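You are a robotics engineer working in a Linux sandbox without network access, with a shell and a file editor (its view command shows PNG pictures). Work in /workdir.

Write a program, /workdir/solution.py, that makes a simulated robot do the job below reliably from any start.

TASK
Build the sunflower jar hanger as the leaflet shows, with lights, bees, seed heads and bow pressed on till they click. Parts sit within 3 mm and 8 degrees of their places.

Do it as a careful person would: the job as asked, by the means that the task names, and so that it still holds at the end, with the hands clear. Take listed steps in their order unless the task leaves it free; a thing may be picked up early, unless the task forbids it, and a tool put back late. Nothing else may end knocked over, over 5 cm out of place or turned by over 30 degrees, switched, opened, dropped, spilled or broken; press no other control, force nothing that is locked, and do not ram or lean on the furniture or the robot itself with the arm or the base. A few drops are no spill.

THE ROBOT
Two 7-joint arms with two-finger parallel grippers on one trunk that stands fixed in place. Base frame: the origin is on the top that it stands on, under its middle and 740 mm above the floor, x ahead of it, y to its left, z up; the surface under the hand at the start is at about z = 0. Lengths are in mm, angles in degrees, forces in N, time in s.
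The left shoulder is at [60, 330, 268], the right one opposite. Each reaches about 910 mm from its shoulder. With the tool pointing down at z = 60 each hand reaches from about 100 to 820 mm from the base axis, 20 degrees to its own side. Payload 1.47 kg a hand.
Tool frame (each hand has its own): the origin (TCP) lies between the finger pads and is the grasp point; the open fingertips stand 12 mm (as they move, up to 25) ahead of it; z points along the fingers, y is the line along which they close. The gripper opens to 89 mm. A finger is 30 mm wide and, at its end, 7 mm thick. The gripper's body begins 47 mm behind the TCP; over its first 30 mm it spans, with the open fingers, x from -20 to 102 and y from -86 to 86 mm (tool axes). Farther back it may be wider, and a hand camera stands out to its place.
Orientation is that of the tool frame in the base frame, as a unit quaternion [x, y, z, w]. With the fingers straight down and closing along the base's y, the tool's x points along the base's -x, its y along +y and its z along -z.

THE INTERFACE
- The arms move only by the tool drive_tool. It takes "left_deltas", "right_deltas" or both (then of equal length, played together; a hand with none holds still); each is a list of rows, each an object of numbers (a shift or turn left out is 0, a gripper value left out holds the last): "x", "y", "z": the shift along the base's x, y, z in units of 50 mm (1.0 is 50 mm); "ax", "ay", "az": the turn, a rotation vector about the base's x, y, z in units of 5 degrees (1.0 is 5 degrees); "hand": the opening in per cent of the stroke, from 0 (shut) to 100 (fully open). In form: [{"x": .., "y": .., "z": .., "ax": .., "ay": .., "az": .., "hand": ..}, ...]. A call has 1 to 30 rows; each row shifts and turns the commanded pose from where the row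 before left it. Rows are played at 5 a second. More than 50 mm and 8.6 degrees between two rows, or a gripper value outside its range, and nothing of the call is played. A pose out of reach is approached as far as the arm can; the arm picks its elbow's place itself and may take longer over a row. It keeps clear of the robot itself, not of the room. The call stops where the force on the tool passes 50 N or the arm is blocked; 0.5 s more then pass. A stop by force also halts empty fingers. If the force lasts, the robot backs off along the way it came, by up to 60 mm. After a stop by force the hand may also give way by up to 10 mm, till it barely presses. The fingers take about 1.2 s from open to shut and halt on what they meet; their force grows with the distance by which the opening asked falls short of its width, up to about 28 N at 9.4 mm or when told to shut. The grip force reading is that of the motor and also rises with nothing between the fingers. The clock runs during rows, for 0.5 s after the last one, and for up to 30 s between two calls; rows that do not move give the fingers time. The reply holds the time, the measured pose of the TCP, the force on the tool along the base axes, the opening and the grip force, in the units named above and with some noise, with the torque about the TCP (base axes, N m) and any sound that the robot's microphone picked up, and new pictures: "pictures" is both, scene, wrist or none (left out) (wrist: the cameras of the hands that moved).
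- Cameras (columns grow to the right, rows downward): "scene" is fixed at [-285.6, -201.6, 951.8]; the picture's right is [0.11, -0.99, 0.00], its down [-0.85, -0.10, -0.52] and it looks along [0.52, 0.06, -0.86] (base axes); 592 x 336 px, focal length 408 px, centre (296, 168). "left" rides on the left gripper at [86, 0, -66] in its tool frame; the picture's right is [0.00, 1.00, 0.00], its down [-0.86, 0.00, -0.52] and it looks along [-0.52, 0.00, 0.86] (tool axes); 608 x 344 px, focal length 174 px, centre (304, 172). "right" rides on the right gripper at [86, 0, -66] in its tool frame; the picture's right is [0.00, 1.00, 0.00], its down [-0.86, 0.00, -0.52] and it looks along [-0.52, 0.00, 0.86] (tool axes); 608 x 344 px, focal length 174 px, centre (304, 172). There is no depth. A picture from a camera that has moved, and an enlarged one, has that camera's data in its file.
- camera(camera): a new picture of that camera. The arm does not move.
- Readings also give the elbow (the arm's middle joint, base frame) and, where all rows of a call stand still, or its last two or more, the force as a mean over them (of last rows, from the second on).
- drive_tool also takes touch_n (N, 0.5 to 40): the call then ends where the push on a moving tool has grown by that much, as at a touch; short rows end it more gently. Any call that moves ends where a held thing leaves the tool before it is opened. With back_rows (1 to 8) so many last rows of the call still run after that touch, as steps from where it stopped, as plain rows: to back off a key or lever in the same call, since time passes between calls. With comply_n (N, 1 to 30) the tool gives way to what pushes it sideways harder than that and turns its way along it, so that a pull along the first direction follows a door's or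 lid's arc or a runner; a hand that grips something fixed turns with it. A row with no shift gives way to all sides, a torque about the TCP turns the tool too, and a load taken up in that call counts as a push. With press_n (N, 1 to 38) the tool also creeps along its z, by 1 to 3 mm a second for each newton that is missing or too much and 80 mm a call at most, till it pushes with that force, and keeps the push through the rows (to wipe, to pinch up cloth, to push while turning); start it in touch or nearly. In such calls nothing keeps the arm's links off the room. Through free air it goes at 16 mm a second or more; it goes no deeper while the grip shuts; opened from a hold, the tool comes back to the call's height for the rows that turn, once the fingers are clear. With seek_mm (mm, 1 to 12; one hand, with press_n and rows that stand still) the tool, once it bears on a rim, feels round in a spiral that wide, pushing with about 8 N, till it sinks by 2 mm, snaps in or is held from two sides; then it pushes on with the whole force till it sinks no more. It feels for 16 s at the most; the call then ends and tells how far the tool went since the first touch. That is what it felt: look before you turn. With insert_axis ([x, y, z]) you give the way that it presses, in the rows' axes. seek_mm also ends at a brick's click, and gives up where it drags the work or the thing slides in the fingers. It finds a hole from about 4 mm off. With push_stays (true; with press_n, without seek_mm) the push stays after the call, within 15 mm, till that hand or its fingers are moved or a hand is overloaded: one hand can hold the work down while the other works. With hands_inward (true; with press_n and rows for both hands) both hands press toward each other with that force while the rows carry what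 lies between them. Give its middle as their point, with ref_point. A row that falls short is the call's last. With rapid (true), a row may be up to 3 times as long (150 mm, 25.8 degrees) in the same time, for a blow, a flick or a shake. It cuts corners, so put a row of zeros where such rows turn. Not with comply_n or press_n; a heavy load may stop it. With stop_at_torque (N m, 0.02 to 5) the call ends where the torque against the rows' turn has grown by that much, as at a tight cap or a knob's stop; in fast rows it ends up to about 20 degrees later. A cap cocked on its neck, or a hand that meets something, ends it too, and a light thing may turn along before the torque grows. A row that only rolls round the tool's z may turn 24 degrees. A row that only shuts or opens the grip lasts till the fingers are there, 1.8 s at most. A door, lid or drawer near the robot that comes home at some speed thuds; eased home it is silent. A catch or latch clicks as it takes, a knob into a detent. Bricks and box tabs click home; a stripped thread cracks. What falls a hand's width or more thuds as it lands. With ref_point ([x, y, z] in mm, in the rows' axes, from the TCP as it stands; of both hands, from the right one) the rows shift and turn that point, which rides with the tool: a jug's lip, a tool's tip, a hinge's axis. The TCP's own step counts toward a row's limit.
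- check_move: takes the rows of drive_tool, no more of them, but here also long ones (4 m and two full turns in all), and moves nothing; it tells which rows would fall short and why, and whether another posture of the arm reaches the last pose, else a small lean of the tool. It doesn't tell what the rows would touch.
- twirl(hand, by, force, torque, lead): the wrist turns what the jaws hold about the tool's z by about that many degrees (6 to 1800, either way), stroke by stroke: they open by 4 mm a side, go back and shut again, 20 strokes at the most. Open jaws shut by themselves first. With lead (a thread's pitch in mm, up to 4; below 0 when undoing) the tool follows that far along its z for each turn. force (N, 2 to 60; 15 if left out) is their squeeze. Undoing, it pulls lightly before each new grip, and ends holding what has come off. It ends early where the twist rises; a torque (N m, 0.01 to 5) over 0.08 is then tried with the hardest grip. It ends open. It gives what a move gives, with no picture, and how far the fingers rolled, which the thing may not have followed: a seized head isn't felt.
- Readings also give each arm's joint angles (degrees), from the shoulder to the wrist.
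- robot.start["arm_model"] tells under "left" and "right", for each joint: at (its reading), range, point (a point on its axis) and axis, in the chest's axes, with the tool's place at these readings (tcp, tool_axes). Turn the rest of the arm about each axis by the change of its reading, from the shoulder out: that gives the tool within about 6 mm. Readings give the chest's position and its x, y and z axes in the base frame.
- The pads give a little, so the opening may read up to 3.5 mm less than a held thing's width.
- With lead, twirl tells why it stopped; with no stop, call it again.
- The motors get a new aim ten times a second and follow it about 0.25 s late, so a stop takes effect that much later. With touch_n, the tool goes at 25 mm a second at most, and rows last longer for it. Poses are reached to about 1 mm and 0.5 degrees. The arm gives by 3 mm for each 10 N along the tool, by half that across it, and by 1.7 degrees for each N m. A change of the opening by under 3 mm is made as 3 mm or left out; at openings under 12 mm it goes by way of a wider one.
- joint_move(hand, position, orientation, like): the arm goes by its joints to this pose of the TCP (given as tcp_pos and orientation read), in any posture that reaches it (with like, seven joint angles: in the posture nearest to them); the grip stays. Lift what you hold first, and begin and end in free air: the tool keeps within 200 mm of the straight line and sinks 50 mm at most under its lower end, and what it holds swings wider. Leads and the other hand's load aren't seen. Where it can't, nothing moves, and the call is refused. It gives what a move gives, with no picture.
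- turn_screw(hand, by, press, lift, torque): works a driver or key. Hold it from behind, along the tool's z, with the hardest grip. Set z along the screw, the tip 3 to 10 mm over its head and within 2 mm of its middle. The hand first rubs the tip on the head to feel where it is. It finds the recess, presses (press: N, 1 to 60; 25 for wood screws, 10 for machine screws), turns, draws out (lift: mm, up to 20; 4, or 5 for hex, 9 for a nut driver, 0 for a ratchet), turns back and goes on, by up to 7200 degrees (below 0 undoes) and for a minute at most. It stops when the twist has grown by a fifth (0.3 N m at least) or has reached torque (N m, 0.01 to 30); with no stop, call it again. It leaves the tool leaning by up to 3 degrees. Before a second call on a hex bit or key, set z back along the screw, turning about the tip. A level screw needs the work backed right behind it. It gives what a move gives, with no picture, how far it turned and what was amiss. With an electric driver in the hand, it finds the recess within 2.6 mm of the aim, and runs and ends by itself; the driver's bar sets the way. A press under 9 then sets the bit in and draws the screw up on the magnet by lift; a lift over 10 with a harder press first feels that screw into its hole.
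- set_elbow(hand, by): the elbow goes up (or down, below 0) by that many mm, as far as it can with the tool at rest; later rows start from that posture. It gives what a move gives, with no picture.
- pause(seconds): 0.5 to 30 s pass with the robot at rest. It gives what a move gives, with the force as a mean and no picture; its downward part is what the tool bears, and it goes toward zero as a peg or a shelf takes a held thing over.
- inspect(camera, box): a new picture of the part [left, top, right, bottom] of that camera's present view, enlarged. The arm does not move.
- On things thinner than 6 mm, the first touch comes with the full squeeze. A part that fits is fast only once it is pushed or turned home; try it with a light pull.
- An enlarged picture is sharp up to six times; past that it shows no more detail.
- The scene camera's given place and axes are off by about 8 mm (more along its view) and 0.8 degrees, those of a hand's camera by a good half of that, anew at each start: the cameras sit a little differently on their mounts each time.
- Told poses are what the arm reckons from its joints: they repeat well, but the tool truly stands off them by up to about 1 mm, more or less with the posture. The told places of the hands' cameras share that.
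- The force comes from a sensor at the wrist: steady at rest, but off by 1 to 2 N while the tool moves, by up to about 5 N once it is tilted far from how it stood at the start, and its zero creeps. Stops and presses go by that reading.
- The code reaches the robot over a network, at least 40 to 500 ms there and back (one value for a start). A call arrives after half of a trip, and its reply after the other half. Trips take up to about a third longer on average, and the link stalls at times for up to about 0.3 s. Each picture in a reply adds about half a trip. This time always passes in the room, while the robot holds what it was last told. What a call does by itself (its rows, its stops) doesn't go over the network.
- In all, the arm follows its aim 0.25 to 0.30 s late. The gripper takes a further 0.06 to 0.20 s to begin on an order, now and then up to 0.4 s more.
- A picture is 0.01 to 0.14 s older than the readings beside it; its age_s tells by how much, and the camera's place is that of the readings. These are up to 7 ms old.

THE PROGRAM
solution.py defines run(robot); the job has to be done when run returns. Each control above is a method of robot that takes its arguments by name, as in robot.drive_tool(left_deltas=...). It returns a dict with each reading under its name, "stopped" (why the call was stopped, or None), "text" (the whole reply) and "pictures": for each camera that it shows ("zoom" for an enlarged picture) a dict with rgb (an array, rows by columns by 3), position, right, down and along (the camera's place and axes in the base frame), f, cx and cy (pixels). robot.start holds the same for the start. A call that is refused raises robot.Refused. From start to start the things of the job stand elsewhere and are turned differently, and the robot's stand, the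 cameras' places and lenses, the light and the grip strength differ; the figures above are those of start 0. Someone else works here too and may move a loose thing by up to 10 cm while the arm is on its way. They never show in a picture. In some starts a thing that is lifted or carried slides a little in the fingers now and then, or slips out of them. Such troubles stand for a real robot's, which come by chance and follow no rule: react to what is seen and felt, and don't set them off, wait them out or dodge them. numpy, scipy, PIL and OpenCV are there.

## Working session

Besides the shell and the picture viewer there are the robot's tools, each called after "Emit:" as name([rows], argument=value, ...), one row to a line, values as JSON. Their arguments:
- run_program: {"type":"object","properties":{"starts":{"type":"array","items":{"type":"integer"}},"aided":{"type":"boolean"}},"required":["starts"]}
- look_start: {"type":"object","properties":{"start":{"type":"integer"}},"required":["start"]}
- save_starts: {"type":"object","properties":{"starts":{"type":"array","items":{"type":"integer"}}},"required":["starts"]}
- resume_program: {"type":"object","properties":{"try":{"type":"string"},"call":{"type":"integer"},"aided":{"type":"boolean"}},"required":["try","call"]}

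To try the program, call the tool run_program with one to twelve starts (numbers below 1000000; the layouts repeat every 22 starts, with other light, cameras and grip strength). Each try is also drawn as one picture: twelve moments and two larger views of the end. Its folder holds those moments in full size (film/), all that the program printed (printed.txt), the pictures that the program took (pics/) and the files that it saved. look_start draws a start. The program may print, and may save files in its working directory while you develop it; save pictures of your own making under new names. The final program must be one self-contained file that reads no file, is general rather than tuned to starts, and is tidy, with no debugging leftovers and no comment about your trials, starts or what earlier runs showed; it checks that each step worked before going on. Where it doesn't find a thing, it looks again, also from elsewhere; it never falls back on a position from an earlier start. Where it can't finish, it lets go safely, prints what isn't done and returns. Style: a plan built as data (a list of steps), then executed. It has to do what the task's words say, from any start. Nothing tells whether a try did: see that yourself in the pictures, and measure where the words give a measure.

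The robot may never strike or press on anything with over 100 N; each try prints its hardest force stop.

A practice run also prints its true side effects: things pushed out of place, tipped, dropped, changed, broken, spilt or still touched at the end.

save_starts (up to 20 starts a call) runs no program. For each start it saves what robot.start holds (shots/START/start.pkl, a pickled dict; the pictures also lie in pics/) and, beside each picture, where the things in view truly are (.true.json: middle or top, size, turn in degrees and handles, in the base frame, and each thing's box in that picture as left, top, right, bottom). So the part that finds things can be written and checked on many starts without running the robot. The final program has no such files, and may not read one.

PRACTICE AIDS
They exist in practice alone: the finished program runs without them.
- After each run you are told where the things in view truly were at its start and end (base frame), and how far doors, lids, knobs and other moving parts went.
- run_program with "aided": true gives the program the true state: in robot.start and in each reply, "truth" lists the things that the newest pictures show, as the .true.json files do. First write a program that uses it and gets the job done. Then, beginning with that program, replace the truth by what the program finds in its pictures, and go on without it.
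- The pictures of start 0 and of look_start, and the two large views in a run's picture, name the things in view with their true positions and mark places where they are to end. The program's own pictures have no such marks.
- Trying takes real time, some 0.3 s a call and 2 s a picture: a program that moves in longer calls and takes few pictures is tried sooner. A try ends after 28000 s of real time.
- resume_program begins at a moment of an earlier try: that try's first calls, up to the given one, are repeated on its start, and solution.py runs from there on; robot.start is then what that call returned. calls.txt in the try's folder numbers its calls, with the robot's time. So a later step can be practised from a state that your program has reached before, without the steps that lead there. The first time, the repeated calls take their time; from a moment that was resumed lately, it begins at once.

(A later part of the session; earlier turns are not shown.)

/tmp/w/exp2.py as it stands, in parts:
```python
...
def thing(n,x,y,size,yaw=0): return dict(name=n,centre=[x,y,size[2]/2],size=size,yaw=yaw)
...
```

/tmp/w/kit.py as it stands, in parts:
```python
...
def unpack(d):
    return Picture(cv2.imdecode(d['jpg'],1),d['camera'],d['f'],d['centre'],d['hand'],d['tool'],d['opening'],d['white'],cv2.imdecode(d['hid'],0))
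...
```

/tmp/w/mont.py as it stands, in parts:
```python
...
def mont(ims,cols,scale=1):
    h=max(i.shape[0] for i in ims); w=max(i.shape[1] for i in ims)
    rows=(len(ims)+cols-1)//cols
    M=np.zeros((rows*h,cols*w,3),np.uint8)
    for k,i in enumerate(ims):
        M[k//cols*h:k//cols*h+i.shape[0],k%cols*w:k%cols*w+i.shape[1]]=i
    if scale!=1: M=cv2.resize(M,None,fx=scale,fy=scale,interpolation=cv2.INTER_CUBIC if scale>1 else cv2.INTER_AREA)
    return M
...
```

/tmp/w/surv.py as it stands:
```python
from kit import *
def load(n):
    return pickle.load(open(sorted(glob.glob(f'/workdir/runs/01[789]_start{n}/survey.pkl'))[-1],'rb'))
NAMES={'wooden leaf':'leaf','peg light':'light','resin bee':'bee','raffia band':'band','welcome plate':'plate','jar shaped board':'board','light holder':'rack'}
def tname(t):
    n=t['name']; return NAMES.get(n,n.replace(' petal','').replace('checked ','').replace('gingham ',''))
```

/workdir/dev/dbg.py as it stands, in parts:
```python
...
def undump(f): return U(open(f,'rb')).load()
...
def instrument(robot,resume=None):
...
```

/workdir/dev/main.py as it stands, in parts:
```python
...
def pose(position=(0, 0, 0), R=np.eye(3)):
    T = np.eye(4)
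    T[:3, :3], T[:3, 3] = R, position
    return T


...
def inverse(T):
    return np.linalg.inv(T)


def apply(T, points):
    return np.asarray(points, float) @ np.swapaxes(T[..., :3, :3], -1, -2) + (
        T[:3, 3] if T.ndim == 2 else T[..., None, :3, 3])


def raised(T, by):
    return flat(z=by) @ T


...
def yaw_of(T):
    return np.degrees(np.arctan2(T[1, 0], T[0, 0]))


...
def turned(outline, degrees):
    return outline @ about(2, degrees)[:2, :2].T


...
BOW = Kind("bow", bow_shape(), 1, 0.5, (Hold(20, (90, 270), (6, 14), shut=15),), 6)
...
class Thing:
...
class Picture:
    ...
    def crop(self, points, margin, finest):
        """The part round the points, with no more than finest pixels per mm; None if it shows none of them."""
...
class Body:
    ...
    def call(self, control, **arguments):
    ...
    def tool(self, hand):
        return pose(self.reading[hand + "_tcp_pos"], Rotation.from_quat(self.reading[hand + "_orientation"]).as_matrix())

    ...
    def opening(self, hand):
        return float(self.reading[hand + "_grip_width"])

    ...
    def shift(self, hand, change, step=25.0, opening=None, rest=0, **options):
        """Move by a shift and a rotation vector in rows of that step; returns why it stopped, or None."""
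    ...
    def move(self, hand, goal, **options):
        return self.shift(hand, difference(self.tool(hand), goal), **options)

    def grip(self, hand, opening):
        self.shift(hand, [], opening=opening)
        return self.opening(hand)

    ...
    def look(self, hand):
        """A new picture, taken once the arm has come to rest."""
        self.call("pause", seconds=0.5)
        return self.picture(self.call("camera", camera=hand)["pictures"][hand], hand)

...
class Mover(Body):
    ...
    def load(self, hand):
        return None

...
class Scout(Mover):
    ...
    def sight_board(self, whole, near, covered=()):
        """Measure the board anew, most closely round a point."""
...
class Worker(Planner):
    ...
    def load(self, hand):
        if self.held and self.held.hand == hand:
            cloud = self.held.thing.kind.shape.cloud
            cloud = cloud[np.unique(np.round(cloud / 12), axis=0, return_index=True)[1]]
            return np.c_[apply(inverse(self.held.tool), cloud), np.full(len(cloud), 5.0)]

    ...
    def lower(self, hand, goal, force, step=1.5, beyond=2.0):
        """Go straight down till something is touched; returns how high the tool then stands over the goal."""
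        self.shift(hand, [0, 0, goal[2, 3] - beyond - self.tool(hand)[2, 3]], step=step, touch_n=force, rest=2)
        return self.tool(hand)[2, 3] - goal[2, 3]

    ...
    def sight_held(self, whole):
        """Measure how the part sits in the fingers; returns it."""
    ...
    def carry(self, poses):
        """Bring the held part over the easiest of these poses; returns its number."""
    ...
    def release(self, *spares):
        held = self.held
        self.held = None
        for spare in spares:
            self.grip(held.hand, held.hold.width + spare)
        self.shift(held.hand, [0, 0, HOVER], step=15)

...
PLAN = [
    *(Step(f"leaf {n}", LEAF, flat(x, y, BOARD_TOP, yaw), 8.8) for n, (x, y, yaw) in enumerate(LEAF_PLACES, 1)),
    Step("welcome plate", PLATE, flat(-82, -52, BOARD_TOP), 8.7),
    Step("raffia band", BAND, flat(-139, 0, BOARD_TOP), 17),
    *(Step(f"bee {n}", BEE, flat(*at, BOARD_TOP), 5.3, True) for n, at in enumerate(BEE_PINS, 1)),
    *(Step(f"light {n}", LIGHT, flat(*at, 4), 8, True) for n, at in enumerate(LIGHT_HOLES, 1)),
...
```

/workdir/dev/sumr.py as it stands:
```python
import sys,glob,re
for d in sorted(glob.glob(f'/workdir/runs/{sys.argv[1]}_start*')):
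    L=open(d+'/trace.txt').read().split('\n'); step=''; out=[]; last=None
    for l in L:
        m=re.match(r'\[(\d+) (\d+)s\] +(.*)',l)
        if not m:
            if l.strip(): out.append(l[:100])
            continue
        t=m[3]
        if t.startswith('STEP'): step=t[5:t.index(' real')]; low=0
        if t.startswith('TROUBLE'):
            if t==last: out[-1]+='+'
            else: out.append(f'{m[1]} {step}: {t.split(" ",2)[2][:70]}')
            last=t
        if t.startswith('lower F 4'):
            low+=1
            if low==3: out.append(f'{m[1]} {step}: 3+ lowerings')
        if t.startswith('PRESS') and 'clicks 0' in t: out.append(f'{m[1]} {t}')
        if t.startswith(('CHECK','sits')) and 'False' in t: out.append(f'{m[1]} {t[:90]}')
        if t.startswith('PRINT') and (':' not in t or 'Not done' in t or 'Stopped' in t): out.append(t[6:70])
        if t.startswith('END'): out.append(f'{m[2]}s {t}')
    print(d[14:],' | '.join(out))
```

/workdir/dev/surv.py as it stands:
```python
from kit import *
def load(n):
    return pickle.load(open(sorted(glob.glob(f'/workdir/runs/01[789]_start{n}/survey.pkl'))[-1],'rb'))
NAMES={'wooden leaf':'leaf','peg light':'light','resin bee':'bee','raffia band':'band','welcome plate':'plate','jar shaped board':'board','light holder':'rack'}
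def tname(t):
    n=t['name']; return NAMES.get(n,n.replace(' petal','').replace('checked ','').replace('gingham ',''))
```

```bash
cd /workdir; cat > solution.py <<'E'
import sys,os; sys.path.insert(0,'/workdir/dev')
import dbg,main
from main import *
def run(robot):
    n=int(os.getcwd().split('start')[-1].split('/')[0]) if 'start' in os.getcwd() else int(abs(robot.start['left_tcp_pos'][0]*10))
    main.PLAN[:]=[PLAN[4],PLAN[-1]]
    h=BOW.holds[0]; h.shut=1.0; h.tilts=(0,) if n%2 else (14,-14); h.width=18
    W=main.Worker; oldins=W.insert
    def insert(self,step):
        if step.kind is not BOW: return oldins(self,step)
        f=open('exp.txt','w'); held,hand=self.held,self.held.hand
        def P(*a): print(*a,'z%.0f'%self.tool(hand)[2,3],'w',self.opening(hand),self.reading[hand+'_grip_force'],file=f,flush=True)
        P('tilt',h.tilts,'picked'); self.call('pause',seconds=8); P('paused')
        seat=step.seat; self.carry((self.board.pose@seat)[None]); P('carried')
        for z in (50,40,30,22,18):
            self.move(hand,raised(self.board.pose@seat@held.tool,z),step=15,rest=3); P('at',z)
        for nudge in [(0,0),(1,0),(-1,0),(0,1),(0,-1),(2,0),(-2,0),(0,2),(0,-2),(0,0)]:
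            self.move(hand, raised(self.board.pose @ seat @ held.tool, step.entry + 12), step=15, touch_n=8)
            whole = self.look(hand)
            self.sight_board(whole, apply(self.board.pose, seat[:3, 3]), [self.sight_held(whole)])
            goal = self.board.pose @ seat @ held.tool; g0=goal.copy()
            goal[:2, 3] += turned(np.array(nudge, float), yaw_of(self.board.pose))
            for height in (6, 2.5): self.move(hand, raised(goal, step.entry + height), step=4, rest=2)
            off=turned(self.tool(hand)[:2,3]-g0[:2,3],-yaw_of(self.board.pose))
            left = self.lower(hand, goal, 4); P(nudge,'off',off.round(1),'left %.1f'%left)
            if nudge!=(0,0) or 'last' not in locals(): self.shift(hand, [0, 0, step.entry + 6 - left], step=8)
            last=1
        self.release(8)
    W.insert=insert
    def in_hand(self): return Thing(self.held.thing.kind, self.tool(self.held.hand) @ inverse(self.held.tool))
    W.in_hand=in_hand
    dbg.instrument(robot)
E
python3 - <<'E'
import re
s=open('/workdir/dev/main.py').read(); print(s.count('abs(self.grip(hand, hold.shut) - hold.width + 2) > 5'))
E
```

```text
1
```

Emit:
run_program(starts=[5,9,14,16,10,11], aided=true)

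```text
start 5: the program ran to its end; ended at 392 s after 329 calls; force stops 0; side effects: none; picture: runs/025_start5/film.png
truly, at the start (base frame, mm): jar shaped board middle [362.0, -189.0, 27.0], turned -90.0 degrees; wooden leaf middle [140.0, -206.0, 5.0], turned 6.0 degrees; large orange petal ring middle [257.0, -552.0, 6.0], turned -7.0 degrees; large yellow petal ring middle [631.0, -593.0, 6.0], turned 133.0 degrees; small orange petal ring middle [353.0, -715.0, 6.0], turned -84.0 degrees; small yellow petal ring middle [431.0, -440.0, 6.0], turned -30.0 degrees; raffia band middle [437.0, 28.0, 6.0], turned -94.0 degrees; welcome plate middle [280.0, 340.0, 5.0], turned 134.0 degrees; peg light middle [451.0, 262.0, 6.0], turned -21.0 degrees; peg light middle [197.0, 237.0, 6.0], turned 65.0 degrees; peg light middle [128.0, 30.0, 6.0], turned -147.0 degrees; peg light middle [621.0, 69.0, 6.0], turned 6.0 degrees; peg light middle [506.0, 166.0, 6.0], turned 120.0 degrees; resin bee middle [433.0, 131.0, 7.0], turned 76.0 degrees; resin bee middle [405.0, 358.0, 7.0], turned 0.0 degrees; resin bee middle [324.0, 55.0, 7.0], turned 18.0 degrees
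truly, at the end (base frame, mm): jar shaped board middle [362.0, -189.0, 27.0], turned -90.0 degrees; wooden leaf middle [146.0, -667.0, 5.0], turned -169.0 degrees; wooden leaf middle [150.0, -411.0, 5.0], turned -74.0 degrees; wooden leaf middle [140.0, -206.0, 5.0], turned 6.0 degrees; large orange petal ring middle [257.0, -552.0, 6.0], turned -7.0 degrees; large yellow petal ring middle [631.0, -593.0, 6.0], turned 133.0 degrees; small orange petal ring middle [353.0, -715.0, 6.0], turned -84.0 degrees; small yellow petal ring middle [431.0, -440.0, 6.0], turned -30.0 degrees; raffia band middle [363.0, -59.0, 18.0], turned -91.0 degrees; welcome plate middle [280.0, 340.0, 5.0], turned 134.0 degrees; peg light middle [451.0, 262.0, 6.0], turned -21.0 degrees; peg light middle [197.0, 237.0, 6.0], turned 65.0 degrees; peg light middle [128.0, 30.0, 6.0], turned -147.0 degrees; peg light middle [621.0, 69.0, 6.0], turned 6.0 degrees; peg light middle [506.0, 166.0, 6.0], turned 120.0 degrees; resin bee middle [433.0, 131.0, 7.0], turned 76.0 degrees

start 9: the program ran to its end; ended at 642 s after 689 calls; force stops 1, the hardest at 50 N; side effects: none; picture: runs/025_start9/film.png
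truly, at the start (base frame, mm): jar shaped board middle [384.0, -215.0, 27.0], turned -81.0 degrees; wooden leaf middle [167.0, -199.0, 5.0], turned 89.0 degrees; wooden leaf middle [298.0, -611.0, 5.0], turned 147.0 degrees; wooden leaf middle [518.0, -537.0, 5.0], turned -19.0 degrees; large orange petal ring middle [251.0, -755.0, 6.0], turned 25.0 degrees; large yellow petal ring middle [222.0, -482.0, 6.0], turned -67.0 degrees; small orange petal ring middle [623.0, -672.0, 6.0], turned 179.0 degrees; small yellow petal ring middle [602.0, -492.0, 6.0], turned -175.0 degrees; raffia band middle [289.0, 21.0, 6.0], turned -97.0 degrees; welcome plate middle [299.0, 93.0, 5.0], turned 5.0 degrees; peg light middle [182.0, 102.0, 6.0], turned -137.0 degrees; peg light middle [229.0, 139.0, 6.0], turned -145.0 degrees; peg light middle [287.0, 323.0, 6.0], turned -134.0 degrees; peg light middle [218.0, -102.0, 6.0], turned 135.0 degrees; peg light middle [419.0, 31.0, 6.0], turned 40.0 degrees; resin bee middle [552.0, 88.0, 7.0], turned 60.0 degrees
truly, at the end (base frame, mm): jar shaped board middle [384.0, -215.0, 27.0], turned -81.0 degrees; wooden leaf middle [167.0, -199.0, 5.0], turned 89.0 degrees; wooden leaf middle [298.0, -611.0, 5.0], turned 147.0 degrees; wooden leaf middle [518.0, -537.0, 5.0], turned -19.0 degrees; large orange petal ring middle [251.0, -755.0, 6.0], turned 25.0 degrees; large yellow petal ring middle [222.0, -482.0, 6.0], turned -67.0 degrees; small orange petal ring middle [623.0, -672.0, 6.0], turned 179.0 degrees; small yellow petal ring middle [602.0, -492.0, 6.0], turned -175.0 degrees; raffia band middle [364.0, -87.0, 18.0], turned -81.0 degrees; welcome plate middle [299.0, 93.0, 5.0], turned 5.0 degrees; peg light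 middle [218.0, -102.0, 6.0], turned 135.0 degrees; peg light middle [419.0, 31.0, 6.0], turned 40.0 degrees; resin bee middle [552.0, 88.0, 7.0], turned 60.0 degrees; resin bee middle [463.0, 118.0, 7.0], turned 102.0 degrees; resin bee middle [649.0, 122.0, 7.0], turned -179.0 degrees; red seed head middle [390.0, -457.0, 6.0], turned 84.0 degrees
Traceback (most recent call last):
  File "/workdir/dev/dbg.py", line 93, in instrument
    try: main.run(R)
         ~~~~~~~~^^^
  File "/workdir/dev/main.py", line 1901, in run
    worker.park(hand)
    ~~~~~~~~~~~^^^^^^
  File "/workdir/dev/main.py", line 1314, in park
    self.go(hand, options[np.argmin(cost + np.maximum(15 - self.space(hand).gap(options), 0))])
    ~~~~~~~^^^^^^^^^^^^^^^^^^^^^^^^^^^^^^^^^^^^^^^^^^^^^^^^^^^^^^^^^^^^^^^^^^^^^^^^^^^^^^^^^^^^
  File "/workdir/dev/main.py", line 1274, in go
    raise Trouble(f"there is no free way for the {hand} arm")
main.Trouble: there is no free way for the left arm

start 14: the program ran to its end; ended at 418 s after 376 calls; force stops 0; side effects: none; picture: runs/025_start14/film.png
truly, at the start (base frame, mm): jar shaped board middle [341.0, -189.0, 27.0], turned -89.0 degrees; wooden leaf middle [318.0, -415.0, 5.0], turned -99.0 degrees; wooden leaf middle [215.0, -412.0, 5.0], turned 18.0 degrees; large orange petal ring middle [304.0, -553.0, 6.0], turned 15.0 degrees; large yellow petal ring middle [455.0, -555.0, 6.0], turned -48.0 degrees; small orange petal ring middle [319.0, -741.0, 6.0], turned 89.0 degrees; small yellow petal ring middle [405.0, -429.0, 6.0], turned -84.0 degrees; raffia band middle [324.0, 25.0, 6.0], turned 81.0 degrees; welcome plate middle [299.0, 113.0, 5.0], turned -27.0 degrees; peg light middle [447.0, 22.0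, 6.0], turned 101.0 degrees; peg light middle [497.0, -81.0, 6.0], turned 49.0 degrees; peg light middle [283.0, 311.0, 6.0], turned 172.0 degrees; peg light middle [399.0, 302.0, 6.0], turned 131.0 degrees; peg light middle [150.0, -119.0, 6.0], turned 146.0 degrees; resin bee middle [592.0, 77.0, 7.0], turned -137.0 degrees; resin bee middle [497.0, 48.0, 7.0], turned 65.0 degrees
truly, at the end (base frame, mm): jar shaped board middle [341.0, -188.0, 27.0], turned -89.0 degrees; wooden leaf middle [94.0, -469.0, 5.0], turned -3.0 degrees; wooden leaf middle [318.0, -415.0, 5.0], turned -99.0 degrees; wooden leaf middle [215.0, -412.0, 5.0], turned 18.0 degrees; large orange petal ring middle [304.0, -553.0, 6.0], turned 15.0 degrees; large yellow petal ring middle [455.0, -555.0, 6.0], turned -48.0 degrees; small orange petal ring middle [319.0, -741.0, 6.0], turned 89.0 degrees; small yellow petal ring middle [405.0, -429.0, 6.0], turned -84.0 degrees; raffia band middle [339.0, -58.0, 18.0], turned 91.0 degrees; welcome plate middle [299.0, 113.0, 5.0], turned -27.0 degrees; peg light middle [447.0, 22.0, 6.0], turned 101.0 degrees; peg light middle [497.0, -81.0, 6.0], turned 49.0 degrees; peg light middle [283.0, 311.0, 6.0], turned 172.0 degrees; peg light middle [399.0, 302.0, 6.0], turned 131.0 degrees; peg light middle [150.0, -119.0, 6.0], turned 146.0 degrees; resin bee middle [592.0, 77.0, 7.0], turned -137.0 degrees

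start 16: the program ran to its end; ended at 289 s after 256 calls; force stops 0; side effects: none; picture: runs/025_start16/film.png
truly, at the start (base frame, mm): jar shaped board middle [321.0, -202.0, 27.0], turned 88.0 degrees; wooden leaf middle [180.0, -511.0, 5.0], turned 86.0 degrees; wooden leaf middle [478.0, -305.0, 5.0], turned -163.0 degrees; wooden leaf middle [289.0, -428.0, 5.0], turned -4.0 degrees; large orange petal ring middle [305.0, -525.0, 6.0], turned -93.0 degrees; large yellow petal ring middle [414.0, -478.0, 6.0], turned 96.0 degrees; small orange petal ring middle [489.0, -710.0, 6.0], turned 121.0 degrees; small yellow petal ring middle [600.0, -476.0, 6.0], turned -16.0 degrees; raffia band middle [323.0, 30.0, 6.0], turned 85.0 degrees; welcome plate middle [581.0, 260.0, 5.0], turned -115.0 degrees; peg light middle [192.0, 105.0, 6.0], turned 163.0 degrees; peg light middle [479.0, 78.0, 6.0], turned 110.0 degrees; peg light middle [435.0, 62.0, 6.0], turned -176.0 degrees; peg light middle [224.0, 267.0, 6.0], turned 144.0 degrees; peg light middle [491.0, -129.0, 6.0], turned 27.0 degrees; resin bee middle [458.0, 335.0, 7.0], turned 125.0 degrees
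truly, at the end (base frame, mm): jar shaped board middle [321.0, -202.0, 27.0], turned 88.0 degrees; wooden leaf middle [180.0, -511.0, 5.0], turned 86.0 degrees; wooden leaf middle [478.0, -305.0, 5.0], turned -163.0 degrees; wooden leaf middle [289.0, -428.0, 5.0], turned -4.0 degrees; large orange petal ring middle [305.0, -525.0, 6.0], turned -93.0 degrees; large yellow petal ring middle [414.0, -478.0, 6.0], turned 96.0 degrees; small orange petal ring middle [489.0, -710.0, 6.0], turned 121.0 degrees; small yellow petal ring middle [600.0, -476.0, 6.0], turned -16.0 degrees; raffia band middle [317.0, -332.0, 18.0], turned 88.0 degrees; welcome plate middle [581.0, 260.0, 5.0], turned -115.0 degrees; peg light middle [192.0, 105.0, 6.0], turned 163.0 degrees; peg light middle [479.0, 78.0, 6.0], turned 110.0 degrees; peg light middle [435.0, 62.0, 6.0], turned -176.0 degrees; peg light middle [224.0, 267.0, 6.0], turned 144.0 degrees; peg light middle [491.0, -129.0, 6.0], turned 27.0 degrees; resin bee middle [458.0, 335.0, 7.0], turned 125.0 degrees

start 10: the program ran to its end; ended at 271 s after 249 calls; force stops 0; side effects: none; picture: runs/025_start10/film.png
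truly, at the start (base frame, mm): jar shaped board middle [279.0, -208.0, 27.0], turned -95.0 degrees; wooden leaf middle [474.0, -338.0, 5.0], turned 71.0 degrees; wooden leaf middle [550.0, -650.0, 5.0], turned 123.0 degrees; wooden leaf middle [448.0, -175.0, 5.0], turned -57.0 degrees; large orange petal ring middle [176.0, -742.0, 6.0], turned 121.0 degrees; large yellow petal ring middle [424.0, -530.0, 6.0], turned 83.0 degrees; small orange petal ring middle [362.0, -628.0, 6.0], turned -89.0 degrees; small yellow petal ring middle [361.0, -761.0, 6.0], turned -174.0 degrees; raffia band middle [250.0, 38.0, 6.0], turned -72.0 degrees; welcome plate middle [493.0, 296.0, 5.0], turned -14.0 degrees; peg light middle [453.0, 315.0, 6.0], turned -176.0 degrees; peg light middle [450.0, 161.0, 6.0], turned 92.0 degrees; peg light middle [388.0, 325.0, 6.0], turned -150.0 degrees; peg light middle [200.0, 57.0, 6.0], turned 93.0 degrees; peg light middle [215.0, 292.0, 6.0], turned 41.0 degrees; resin bee middle [215.0, 174.0, 7.0], turned -87.0 degrees
truly, at the end (base frame, mm): jar shaped board middle [278.0, -207.0, 27.0], turned -94.0 degrees; wooden leaf middle [474.0, -338.0, 5.0], turned 71.0 degrees; wooden leaf middle [550.0, -650.0, 5.0], turned 123.0 degrees; wooden leaf middle [448.0, -175.0, 5.0], turned -57.0 degrees; large orange petal ring middle [176.0, -742.0, 6.0], turned 121.0 degrees; large yellow petal ring middle [424.0, -530.0, 6.0], turned 83.0 degrees; small orange petal ring middle [362.0, -628.0, 6.0], turned -89.0 degrees; small yellow petal ring middle [361.0, -761.0, 6.0], turned -174.0 degrees; raffia band middle [288.0, -77.0, 18.0], turned -94.0 degrees; welcome plate middle [493.0, 296.0, 5.0], turned -14.0 degrees; peg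 light middle [450.0, 161.0, 6.0], turned 92.0 degrees; peg light middle [200.0, 57.0, 6.0], turned 93.0 degrees; peg light middle [215.0, 292.0, 6.0], turned 41.0 degrees; resin bee middle [215.0, 174.0, 7.0], turned -87.0 degrees; resin bee middle [453.0, -1.0, 7.0], turned 76.0 degrees; red seed head middle [453.0, -615.0, 6.0], turned -64.0 degrees

start 11: the program ran to its end; ended at 856 s after 841 calls; force stops 1, the hardest at 50 N; side effects: none; picture: runs/025_start11/film.png
truly, at the start (base frame, mm): jar shaped board middle [285.0, -238.0, 27.0], turned -89.0 degrees; wooden leaf middle [233.0, -515.0, 5.0], turned 75.0 degrees; wooden leaf middle [298.0, -616.0, 5.0], turned -70.0 degrees; wooden leaf middle [440.0, -181.0, 5.0], turned -73.0 degrees; large yellow petal ring middle [147.0, -663.0, 6.0], turned -167.0 degrees; small orange petal ring middle [396.0, -624.0, 6.0], turned -104.0 degrees; small yellow petal ring middle [504.0, -603.0, 6.0], turned 45.0 degrees; raffia band middle [260.0, -26.0, 6.0], turned -96.0 degrees; welcome plate middle [223.0, 52.0, 5.0], turned -22.0 degrees; peg light middle [147.0, 241.0, 6.0], turned 109.0 degrees; peg light middle [386.0, 197.0, 6.0], turned -155.0 degrees; peg light middle [223.0, 248.0, 6.0], turned 64.0 degrees; peg light middle [502.0, 76.0, 6.0], turned 8.0 degrees; peg light middle [399.0, 133.0, 6.0], turned 177.0 degrees; resin bee middle [470.0, 228.0, 7.0], turned 48.0 degrees; resin bee middle [452.0, 140.0, 7.0], turned 126.0 degrees
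truly, at the end (base frame, mm): jar shaped board middle [285.0, -238.0, 27.0], turned -89.0 degrees; wooden leaf middle [233.0, -515.0, 5.0], turned 75.0 degrees; wooden leaf middle [298.0, -616.0, 5.0], turned -70.0 degrees; wooden leaf middle [440.0, -181.0, 5.0], turned -73.0 degrees; large orange petal ring middle [75.0, -462.0, 6.0], turned -19.0 degrees; large yellow petal ring middle [147.0, -663.0, 6.0], turned -167.0 degrees; small orange petal ring middle [396.0, -624.0, 6.0], turned -104.0 degrees; small yellow petal ring middle [504.0, -603.0, 6.0], turned 45.0 degrees; raffia band middle [282.0, -109.0, 18.0], turned -89.0 degrees; welcome plate middle [223.0, 52.0, 5.0], turned -22.0 degrees; peg light middle [147.0, 241.0, 6.0], turned 109.0 degrees; peg light middle [386.0, 197.0, 6.0], turned -155.0 degrees; peg light middle [223.0, 248.0, 6.0], turned 64.0 degrees; peg light middle [502.0, 76.0, 6.0], turned 8.0 degrees; peg light middle [399.0, 133.0, 6.0], turned 177.0 degrees; resin bee middle [470.0, 228.0, 7.0], turned 48.0 degrees
Not done: bow
```

```bash
cd /workdir; for s in 5 9 14 16 10 11; do echo == $s; cat runs/025_start$s/exp.txt | tr '\n' ';' | sed 's/off //g; s/left /L/g'; echo; done; python3 dev/sumr.py 025 | cut -c1-900
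```

```text
== 5
tilt (0,) picked z91 w 12.4 27.7;paused z91 w 12.4 28.2;carried z114 w 12.4 27.6;at 50 z104 w 12.4 28.1;at 40 z95 w 12.4 28.1;at 30 z84 w 12.4 28.2;at 22 z76 w 18.4 27.6;at 18 z71 w 18.4 27.8;(0, 0) [0.3 0. ] L3.1 z58 w 18.4 27.9;(1, 0) [ 1.  -0.1] L4.3 z59 w 18.4 27.6;(-1, 0) [-0.9  0.4] L5.1 z60 w 18.4 28.1;(0, 1) [0.4 0.7] L5.0 z60 w 18.4 27.7;(0, -1) [ 0.1 -0.7] L2.5 z58 w 18.4 27.9;(2, 0) [ 2.  -0.3] L4.8 z60 w 18.4 27.6;(-2, 0) [-2.2 -0.4] L4.5 z60 w 18.4 28.2;(0, 2) [0.5 1.3] L4.9 z61 w 18.4 28.1;(0, -2) [-0.1 -2.1] L0.8 z57 w 18.4 28.0;(0, 0) [-0.1 -0.7] L2.8 z59 w 18.4 27.8;
== 9
tilt (0,) picked z91 w 12.8 27.7;paused z91 w 12.8 27.9;carried z115 w 12.8 27.8;at 50 z104 w 12.8 27.8;at 40 z94 w 12.8 27.6;at 30 z84 w 12.8 27.3;at 22 z77 w 18.5 27.6;at 18 z73 w 18.9 27.4;(0, 0) [0.3 0.2] L4.5 z60 w 18.9 28.3;(1, 0) [1.  0.1] L5.2 z61 w 18.9 28.0;(-1, 0) [-1.2 -0.3] L5.0 z61 w 18.9 28.3;(0, 1) [0.5 1.8] L5.1 z61 w 18.9 28.0;(0, -1) [ 0. -1.] L3.5 z59 w 18.9 27.5;(2, 0) [0.9 0.1] L4.8 z61 w 18.9 27.5;(-2, 0) [-2.2 -0.4] L4.9 z61 w 18.9 28.3;(0, 2) [-0.5  2.5] L5.0 z61 w 18.9 28.5;(0, -2) [-0.7 -2.5] L2.5 z58 w 18.9 28.1;(0, 0) [-0.2  0.2] L4.9 z61 w 18.9 28.7;
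== 14
tilt (14, -14) picked z94 w 11.2 27.7;paused z94 w 11.2 27.9;carried z116 w 11.2 27.9;at 50 z106 w 11.2 28.2;at 40 z96 w 11.2 27.9;at 30 z86 w 11.2 28.1;at 22 z78 w 16.3 27.9;at 18 z74 w 16.3 27.9;(0, 0) [-0.3 -0.5] L4.1 z61 w 16.3 27.9;(1, 0) [0.6 0.4] L3.9 z60 w 16.3 27.9;(-1, 0) [-1.5 -0.3] L6.4 z63 w 16.3 28.2;(0, 1) [0.5 0.3] L4.4 z61 w 16.3 27.6;(0, -1) [ 0. -1.] L3.8 z60 w 16.3 27.8;(2, 0) [ 2.3 -1.2] L6.1 z62 w 16.3 27.7;(-2, 0) [-2.1  0.3] L6.7 z63 w 16.3 27.9;(0, 2) [0.6 2.4] L6.3 z63 w 16.3 27.9;(0, -2) [-0.6 -1.9] L6.4 z63 w 16.3 27.8;(0, 0) [-0.1 -0.8] L3.3 z60 w 16.3 28.0;
== 16
tilt (14, -14) picked z93 w 10.7 27.6;paused z94 w 10.7 27.6;carried z117 w 10.7 28.1;at 50 z107 w 10.7 27.6;at 40 z97 w 10.7 27.9;at 30 z87 w 10.7 28.1;at 22 z78 w 15.9 28.2;at 18 z75 w 16.3 28.1;(0, 0) [-0.2  0.7] L3.7 z61 w 15.9 27.8;(1, 0) [1.4 0.2] L3.6 z60 w 15.9 28.0;(-1, 0) [-0.9  0.1] L4.4 z61 w 15.9 27.7;(0, 1) [-0.2  0.7] L3.4 z60 w 15.9 28.0;(0, -1) [ 0.  -0.9] L4.3 z61 w 15.9 28.0;(2, 0) [ 2.3 -0.4] L4.7 z61 w 15.9 28.5;(-2, 0) [-2.5 -0.7] L6.5 z63 w 15.9 28.2;(0, 2) [-0.6  2.1] L6.2 z63 w 15.9 28.0;(0, -2) [ 0.1 -1.8] L6.3 z62 w 15.9 28.4;(0, 0) [ 0.  -0.5] L4.1 z60 w 15.9 28.1;
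== 10
tilt (14, -14) picked z94 w 11.2 27.9;paused z94 w 11.2 27.8;carried z117 w 11.2 28.5;at 50 z107 w 11.2 28.1;at 40 z97 w 11.2 28.0;at 30 z88 w 11.2 28.1;at 22 z80 w 16.1 27.9;at 18 z75 w 16.1 28.2;(0, 0) [-0.   0.9] L5.8 z63 w 16.1 28.3;(1, 0) [1.  0.3] L4.0 z60 w 16.1 27.8;(-1, 0) [-1.3  0.4] L3.2 z59 w 16.1 27.8;(0, 1) [-0.3  1. ] L3.8 z60 w 16.1 28.0;(0, -1) [-0.6 -1.1] L4.2 z60 w 16.1 27.1;(2, 0) [1.5 0.4] L4.2 z60 w 16.1 27.8;(-2, 0) [-2.1 -0.1] L6.1 z62 w 16.1 28.5;(0, 2) [0.  1.5] L4.2 z60 w 16.1 28.0;(0, -2) [ 0.6 -2.4] L6.4 z62 w 16.1 27.8;(0, 0) [ 0.8 -0.2] L3.7 z60 w 16.1 27.7;
== 11
tilt (0,) picked z91 w 12.3 28.4;paused z91 w 12.3 27.6;carried z114 w 12.3 27.7;at 50 z105 w 12.3 27.8;at 40 z94 w 12.3 27.9;at 30 z84 w 12.0 28.2;at 22 z77 w 17.9 28.0;at 18 z72 w 18.5 28.2;(0, 0) [0.3 0.2] L4.5 z59 w 18.5 27.6;(1, 0) [ 0.6 -0.2] L5.4 z60 w 18.5 27.1;(-1, 0) [-1.   0.5] L4.9 z60 w 18.5 28.0;(0, 1) [-0.2  0.8] L4.6 z60 w 18.5 28.0;(0, -1) [ 0.  -1.2] L3.5 z59 w 18.5 27.9;(2, 0) [ 2.2 -0.1] L4.7 z60 w 18.5 27.9;(-2, 0) [-2.  -0.1] L4.7 z60 w 18.5 27.5;(0, 2) [0.  2.3] L4.8 z60 w 18.5 27.8;(0, -2) [ 0.3 -2.2] L0.8 z56 w 18.5 28.2;(0, 0) [0.2 0.3] L4.5 z60 w 18.5 27.6;
025_start10 165 bow: 3+ lowerings | The jar hanger is built. | 271s END real 343
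025_start11 155 bow: 3+ lowerings | 235 PRESS bow ('right', np.float64(1.7000000000000028)) clicks 0 | 244 PRESS bow ('right', np.float64(7.5)) clicks 0 | 257 PRESS bow ('right', np.float64(0.20000000000000284)) clicks 0 | 262 CHECK bow False q0.39 rel [0.3, -0.3, -0.0, 0.8, -0.3, 1.0] bow@[324.8, -118.9, 30.8] y-87 | 262 bow: the bow doesn't sit right | 458 bow: the light isn't where it was+ | 551 bow: joint_move was refused: it found no way there; nothing moved | 635 bow: the light isn't where it was | 641 bow: the bow isn't where it was | 677 bow: the light isn't where it was++ | 834 bow: the bow isn't where it was | Stopped: the bow can't be fitted. | Not done: bow | 856s END real 1062
025_start14 154 bow: the fingers didn't close on the bow++++++++ | 295 bow: 3+ lowerings | The jar hanger is built. | 418s END real 459
025_start16 170 bow: 3+ lowerings | The jar hanger is built. | 289s END real 353
025_start5 248 bow: 3+ lowerings | The jar hanger is built. | 392s END real 446
025_start9 171 bow: 3+ lowerings | 249 PRESS bow ('right', np.float64(0.0)) clicks 0 | 262 PRESS bow ('right', np.float64(4.699999999999996)) clicks 0 | 275 PRESS bow ('right', np.float64(-1.0)) clicks 0 | 280 CHECK bow False q0.45 rel [1.3, -1.5, 0.3, -2.2, 1.9, 4.3] bow@[405.0, -90.4, 30.6] y-76.6 | 280 bow: the bow doesn't sit right | 431 bow: the bow isn't where it was | 630 bow: no bow can be found that a hand can take | 636 bow: the light isn't where it was | 689 bow: there is no free way for the left arm+++++ | Stopped: the bow can't be fitted. | Traceback (most recent call last): |   File "/workdir/dev/dbg.py", line 93, in instrument |     try: main.run(R) |          ~~~~~~~~^^^ |   File "/workdir/dev/main.py", line 1901, in run |     worker.park(hand) |     ~~~~~~~~~~~^^^^^^ |   File "/workdir/dev/main.py",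 line 1314, in park |     self.go(hand, options[np.argmin(cost + np.maxim
```

```bash
cd /workdir; python3 - <<'E'
import sys; sys.path.insert(0,'dev')
from dbg import *
fs=[]
for f in sorted(glob.glob('runs/02[45]_*/st/*_check.pkl')+glob.glob('runs/025_*/st/*_held.pkl')):
    d=undump(f)
    if d['thing'].kind is BOW: fs.append((f,d))
print(len(fs),[f[5:22]+f[-14:-4] for f,d in fs if 'check' in f])
ims=[]
sel=[x for x in fs if 'check' in x[0] and x[1]['q']>0.9][:4]+[[x for x in fs if 'held' in x[0] and k in x[0]][0] for k in ('start5/','start14/')]
for f,d in sel:
    p=unpack(d['pics'][-1]); q=p.crop(d['thing'].points,3,1e9)
    im=q.rgb[...,::-1]; im=(255*(im/255.)**0.7).astype(np.uint8); k=min(620/im.shape[1],520/im.shape[0]); ims.append(cv2.resize(im,None,fx=k,fy=k,interpolation=cv2.INTER_CUBIC))
cv2.imwrite('v/a.png',mont(ims,3))
E
```

```text
70 ['024_start14/st/111182_check', '024_start16/st/111105_check', '024_start5/st/1281285_check', '024_start9/st/1111119_check', '025_start10/st/020247_check', '025_start11/st/020262_check', '025_start14/st/030374_check', '025_start16/st/020252_check', '025_start5/st/0320327_check', '025_start9/st/0280280_check']
```

View /workdir/v/a.png

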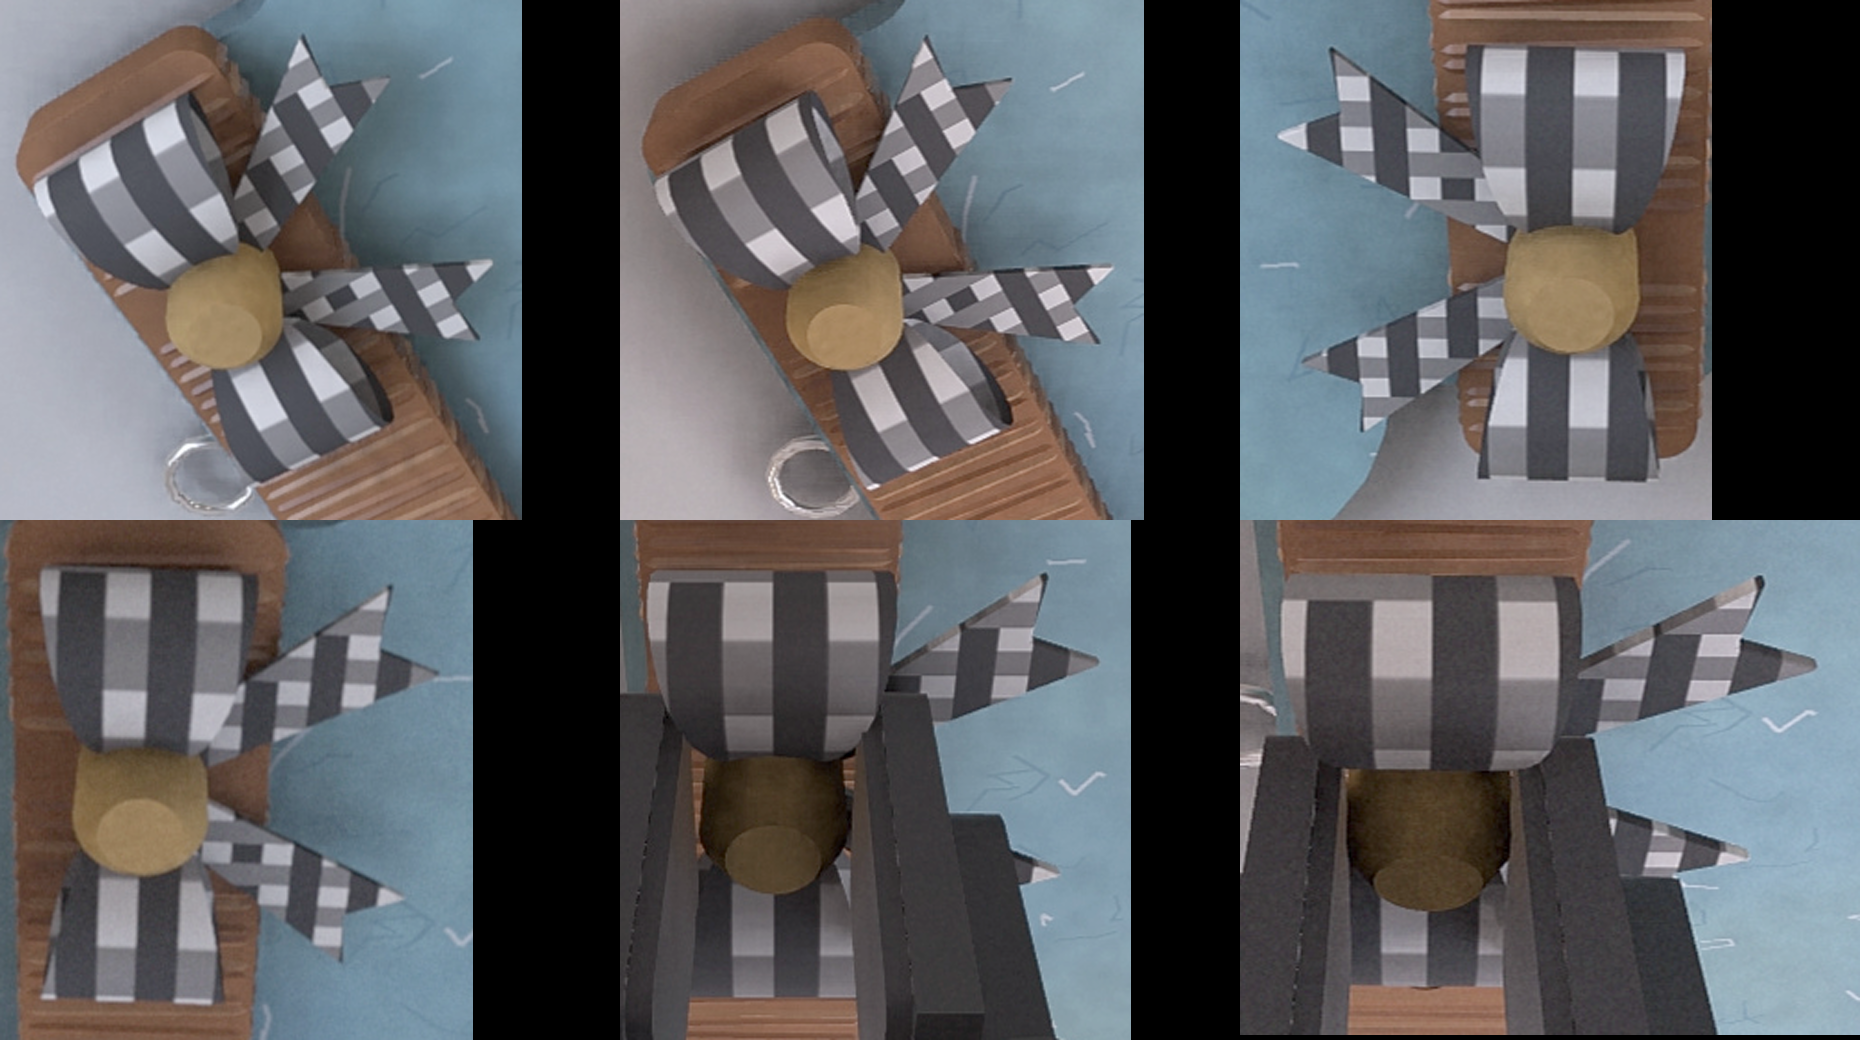

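```bash
cd /workdir; cat dev/t_tune.py | head -70; python3 - <<'E'
import json,glob
for f in glob.glob('/workdir/shots/*/pics/*.true.json'):
    d=json.load(open(f)); d=d if isinstance(d,list) else d.get('things',d)
    for t in d:
        if 'bow' in str(t.get('name')): print(f,t); raise SystemExit
E
```

```text
import sys; sys.path.insert(0,'/workdir/dev')
from t_parts2 import *
def bee(c1,c2,c3,c4,c5,c6,a,b,h,dome,rx,ry,ang,cx,cy,wz,roll,th):
    cuts,pieces=[-a,c1,c2,c3,c4,c5,c6,a],[]
    for k, ends in enumerate(zip(cuts, cuts[1:])):
        rim = np.vstack([np.sqrt(max(1 - (x / a) ** 2,0)) * oval(b, dome)[:15] @ [[0, 1, 0], [0, 0, 1]] + [x, 0, h] for x in np.linspace(*ends, 7)])
        pieces.append((np.vstack([rim, rim * [1, 1, 0]]), ("black", "ochre")[k % 2], 0))
    wing=apply(flat(cx,cy,wz,ang)@pose(R=about(0,roll)),np.vstack([level(oval(rx,ry),z) for z in (0,th)]))
    return Shape(pieces+[(wing*[1,s,1],'white',1) for s in (-1,1)])
def light(r,l,R,c,ch,r0):
    dome=[(R*np.cos(a),c+R*np.sin(a)) for a in np.linspace(0,1.5,6)]
    return Shape(lathe([(r-ch,0),(r,ch*1.5),(r,l)],'white')+lathe([(r0,l)]+dome,'cream'))
def bow(r,h,rt,H,y1,y2,y3,w0,w1,w2,w3,t0,t1,t2,t3,zc):
    pieces=lathe([(r,0),(r,h),(rt,H)],'gold',2)
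    y,half,top=np.array([[7,y1,y2,y3],[w0,w1,w2,w3],[t0,t1,t2,t3]])
    for side in (-1,1):
        for k in range(6):
            pieces.append((np.vstack([np.c_[half*(e/3-1),side*y,zc+s*top] for e in (k,k+1) for s in (-1,1)]),("black","table")[k%2],1))
    return Shape(pieces)
def ring(R,v,mx,my,t,hub,H,hole,paint='yellow'):
    petal=R*np.array([[0,0],[v*.975,-v*.2225],[mx,-my],[1,0],[mx,my],[v*.975,v*.2225]])
    return Shape([q for k in range(14) for q in slab(turned(petal,k*360/14),0,t,paint)]+slab(oval(hub),t,H,paint,2)+spots([(0,0)],hole,H,'hole',4))
def leaf(a,b,t,hx,hr):
    R=(a*a+b*b)/2/b; x=np.linspace(-a,a,21); y=np.sqrt(R*R-x*x)-(R-b)
    return Shape(slab(np.vstack([np.c_[x,y],np.c_[x,-y]]),0,t,'green')+spots([(-hx,0),(hx,0)],hr,t,'hole',2))
def band(a,b,r,t,hy,hr): return Shape(slab(rounded(-a,a,b,r),0,t,'raffia')+spots([(0,-hy),(0,hy)],hr,t,'hole',2))
def rack(a,b,t,d,hr): return Shape(slab(rounded(-a,a,b,3),0,t,'wood')+spots([(0,k*d) for k in range(-2,3)],hr,t,'hole',2))
def head(paint): return lambda r,h,rt,H: Shape(lathe([(r,0),(r,h),(rt,H)],paint))
M=dict(bee=(bee,[-10.3,-6.8,-3.5,3.8,7.3,11.3,16.3,8.5,8,5.3,7.2,3.6,28,1,4.6,13.3,5,1.1]),
 light=(light,[5.9,24.5,6.5,27.5,.8,6]),bow=(bow,[8,13,5.3,17,14,23,28.5,5,9,11,11.5,2,5,7,3,8]),
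 ly=(ring,[40,.77,.9,.11,3,12,12,3.5]),leaf=(leaf,[30,13,9,12,3]),band=(band,[16,75,5,10,42,3.5]),rack=(rack,[20,90,16,36,6.3]),red=(head('red'),[18,9.5,16,12]),brown=(head('brown'),[14,9.5,12,12]))
def tune(name,V,T,f,x0):
    x0=np.array(x0,float); x=x0.copy(); poses=[T]*len(V)
    for reach in (2,1.2,0.7,0.7):
        sh=f(*x); y,g=fit(V,sh,lambda y,p:T@twist(y),[2,2,.4,.3,.3,5] if name!='light' else [2,2,2,5,5,1],(reach,)); T=T@twist(y)
        rows=[];rhs=[]
        shs=[f(*(x+1e-3*e)) for e in np.eye(len(x))]
        for whole in V:
            p=whole.crop(apply(T,sh.points),6,7/reach)
            if p is None: continue
            pts,px,n,i,o=edges(p,sh,T,3)
            if len(pts)<8: continue
            # move of each edge point = interpolation between the two nearest corners
            d,k=cKDTree(sh.points).query(pts,2); w=(1/(d+1e-3)); w/=w.sum(1,keepdims=True)
            sc=p.scale(apply(T,pts))[:,None]
            J=np.array([((p.project(apply(T,pts+((s.points-sh.points)[k]*w[...,None]).sum(1)))-px)*n).sum(1)/1e-3 for s in shs]+[((p.project(apply(T@twist(1e-3*e),pts))-px)*n).sum(1)/1e-3 for e in np.eye(6)]).T/sc
            at,wo=edge_profiles(p,px,n,i,o,8); at=at/sc
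            W=wo/(1+(at/(reach/2))**2)**2; b=W.argmax(1); r=np.arange(len(b)); ww=np.sqrt(W[r,b])*4
            rows.append(J*ww[:,None]); rhs.append(at[r,b]*ww)
        pri=np.r_[1/np.where(abs(x0)<1,0.05,np.maximum(1,abs(x0)*.05)),1,1,3,3,3,1]
        dx=np.linalg.lstsq(np.vstack(rows+[np.diag(pri)]),np.concatenate(rhs+[np.r_[x0-x,np.zeros(6)]*pri]),rcond=None)[0]
        x+=dx[:-6]; T=T@twist(dx[-6:])
    print(name,dict(zip(f.__code__.co_varnames,x.round(2).tolist())),'%.2f'%g,T[:3,3],'lean %.1f'%lean_of(T))
    return f(*x),T
if __name__=='__main__':
    ims=[]
    for name in sys.argv[1:]:
        V,_,T=items[name]
        if name=='bee': T=T@flat(yaw=6.5)
        sh,T=tune(name,V,T,*M[name])
        for p in V[:4]:
            q=p.crop(apply(T,sh.points),4,1e9)
            if q is not None: ims.append(overlay(p,sh,T,min(450/q.rgb.shape[1],380/q.rgb.shape[0]),4))
    cv2.imwrite('v/a.png',mont(ims,4))
```

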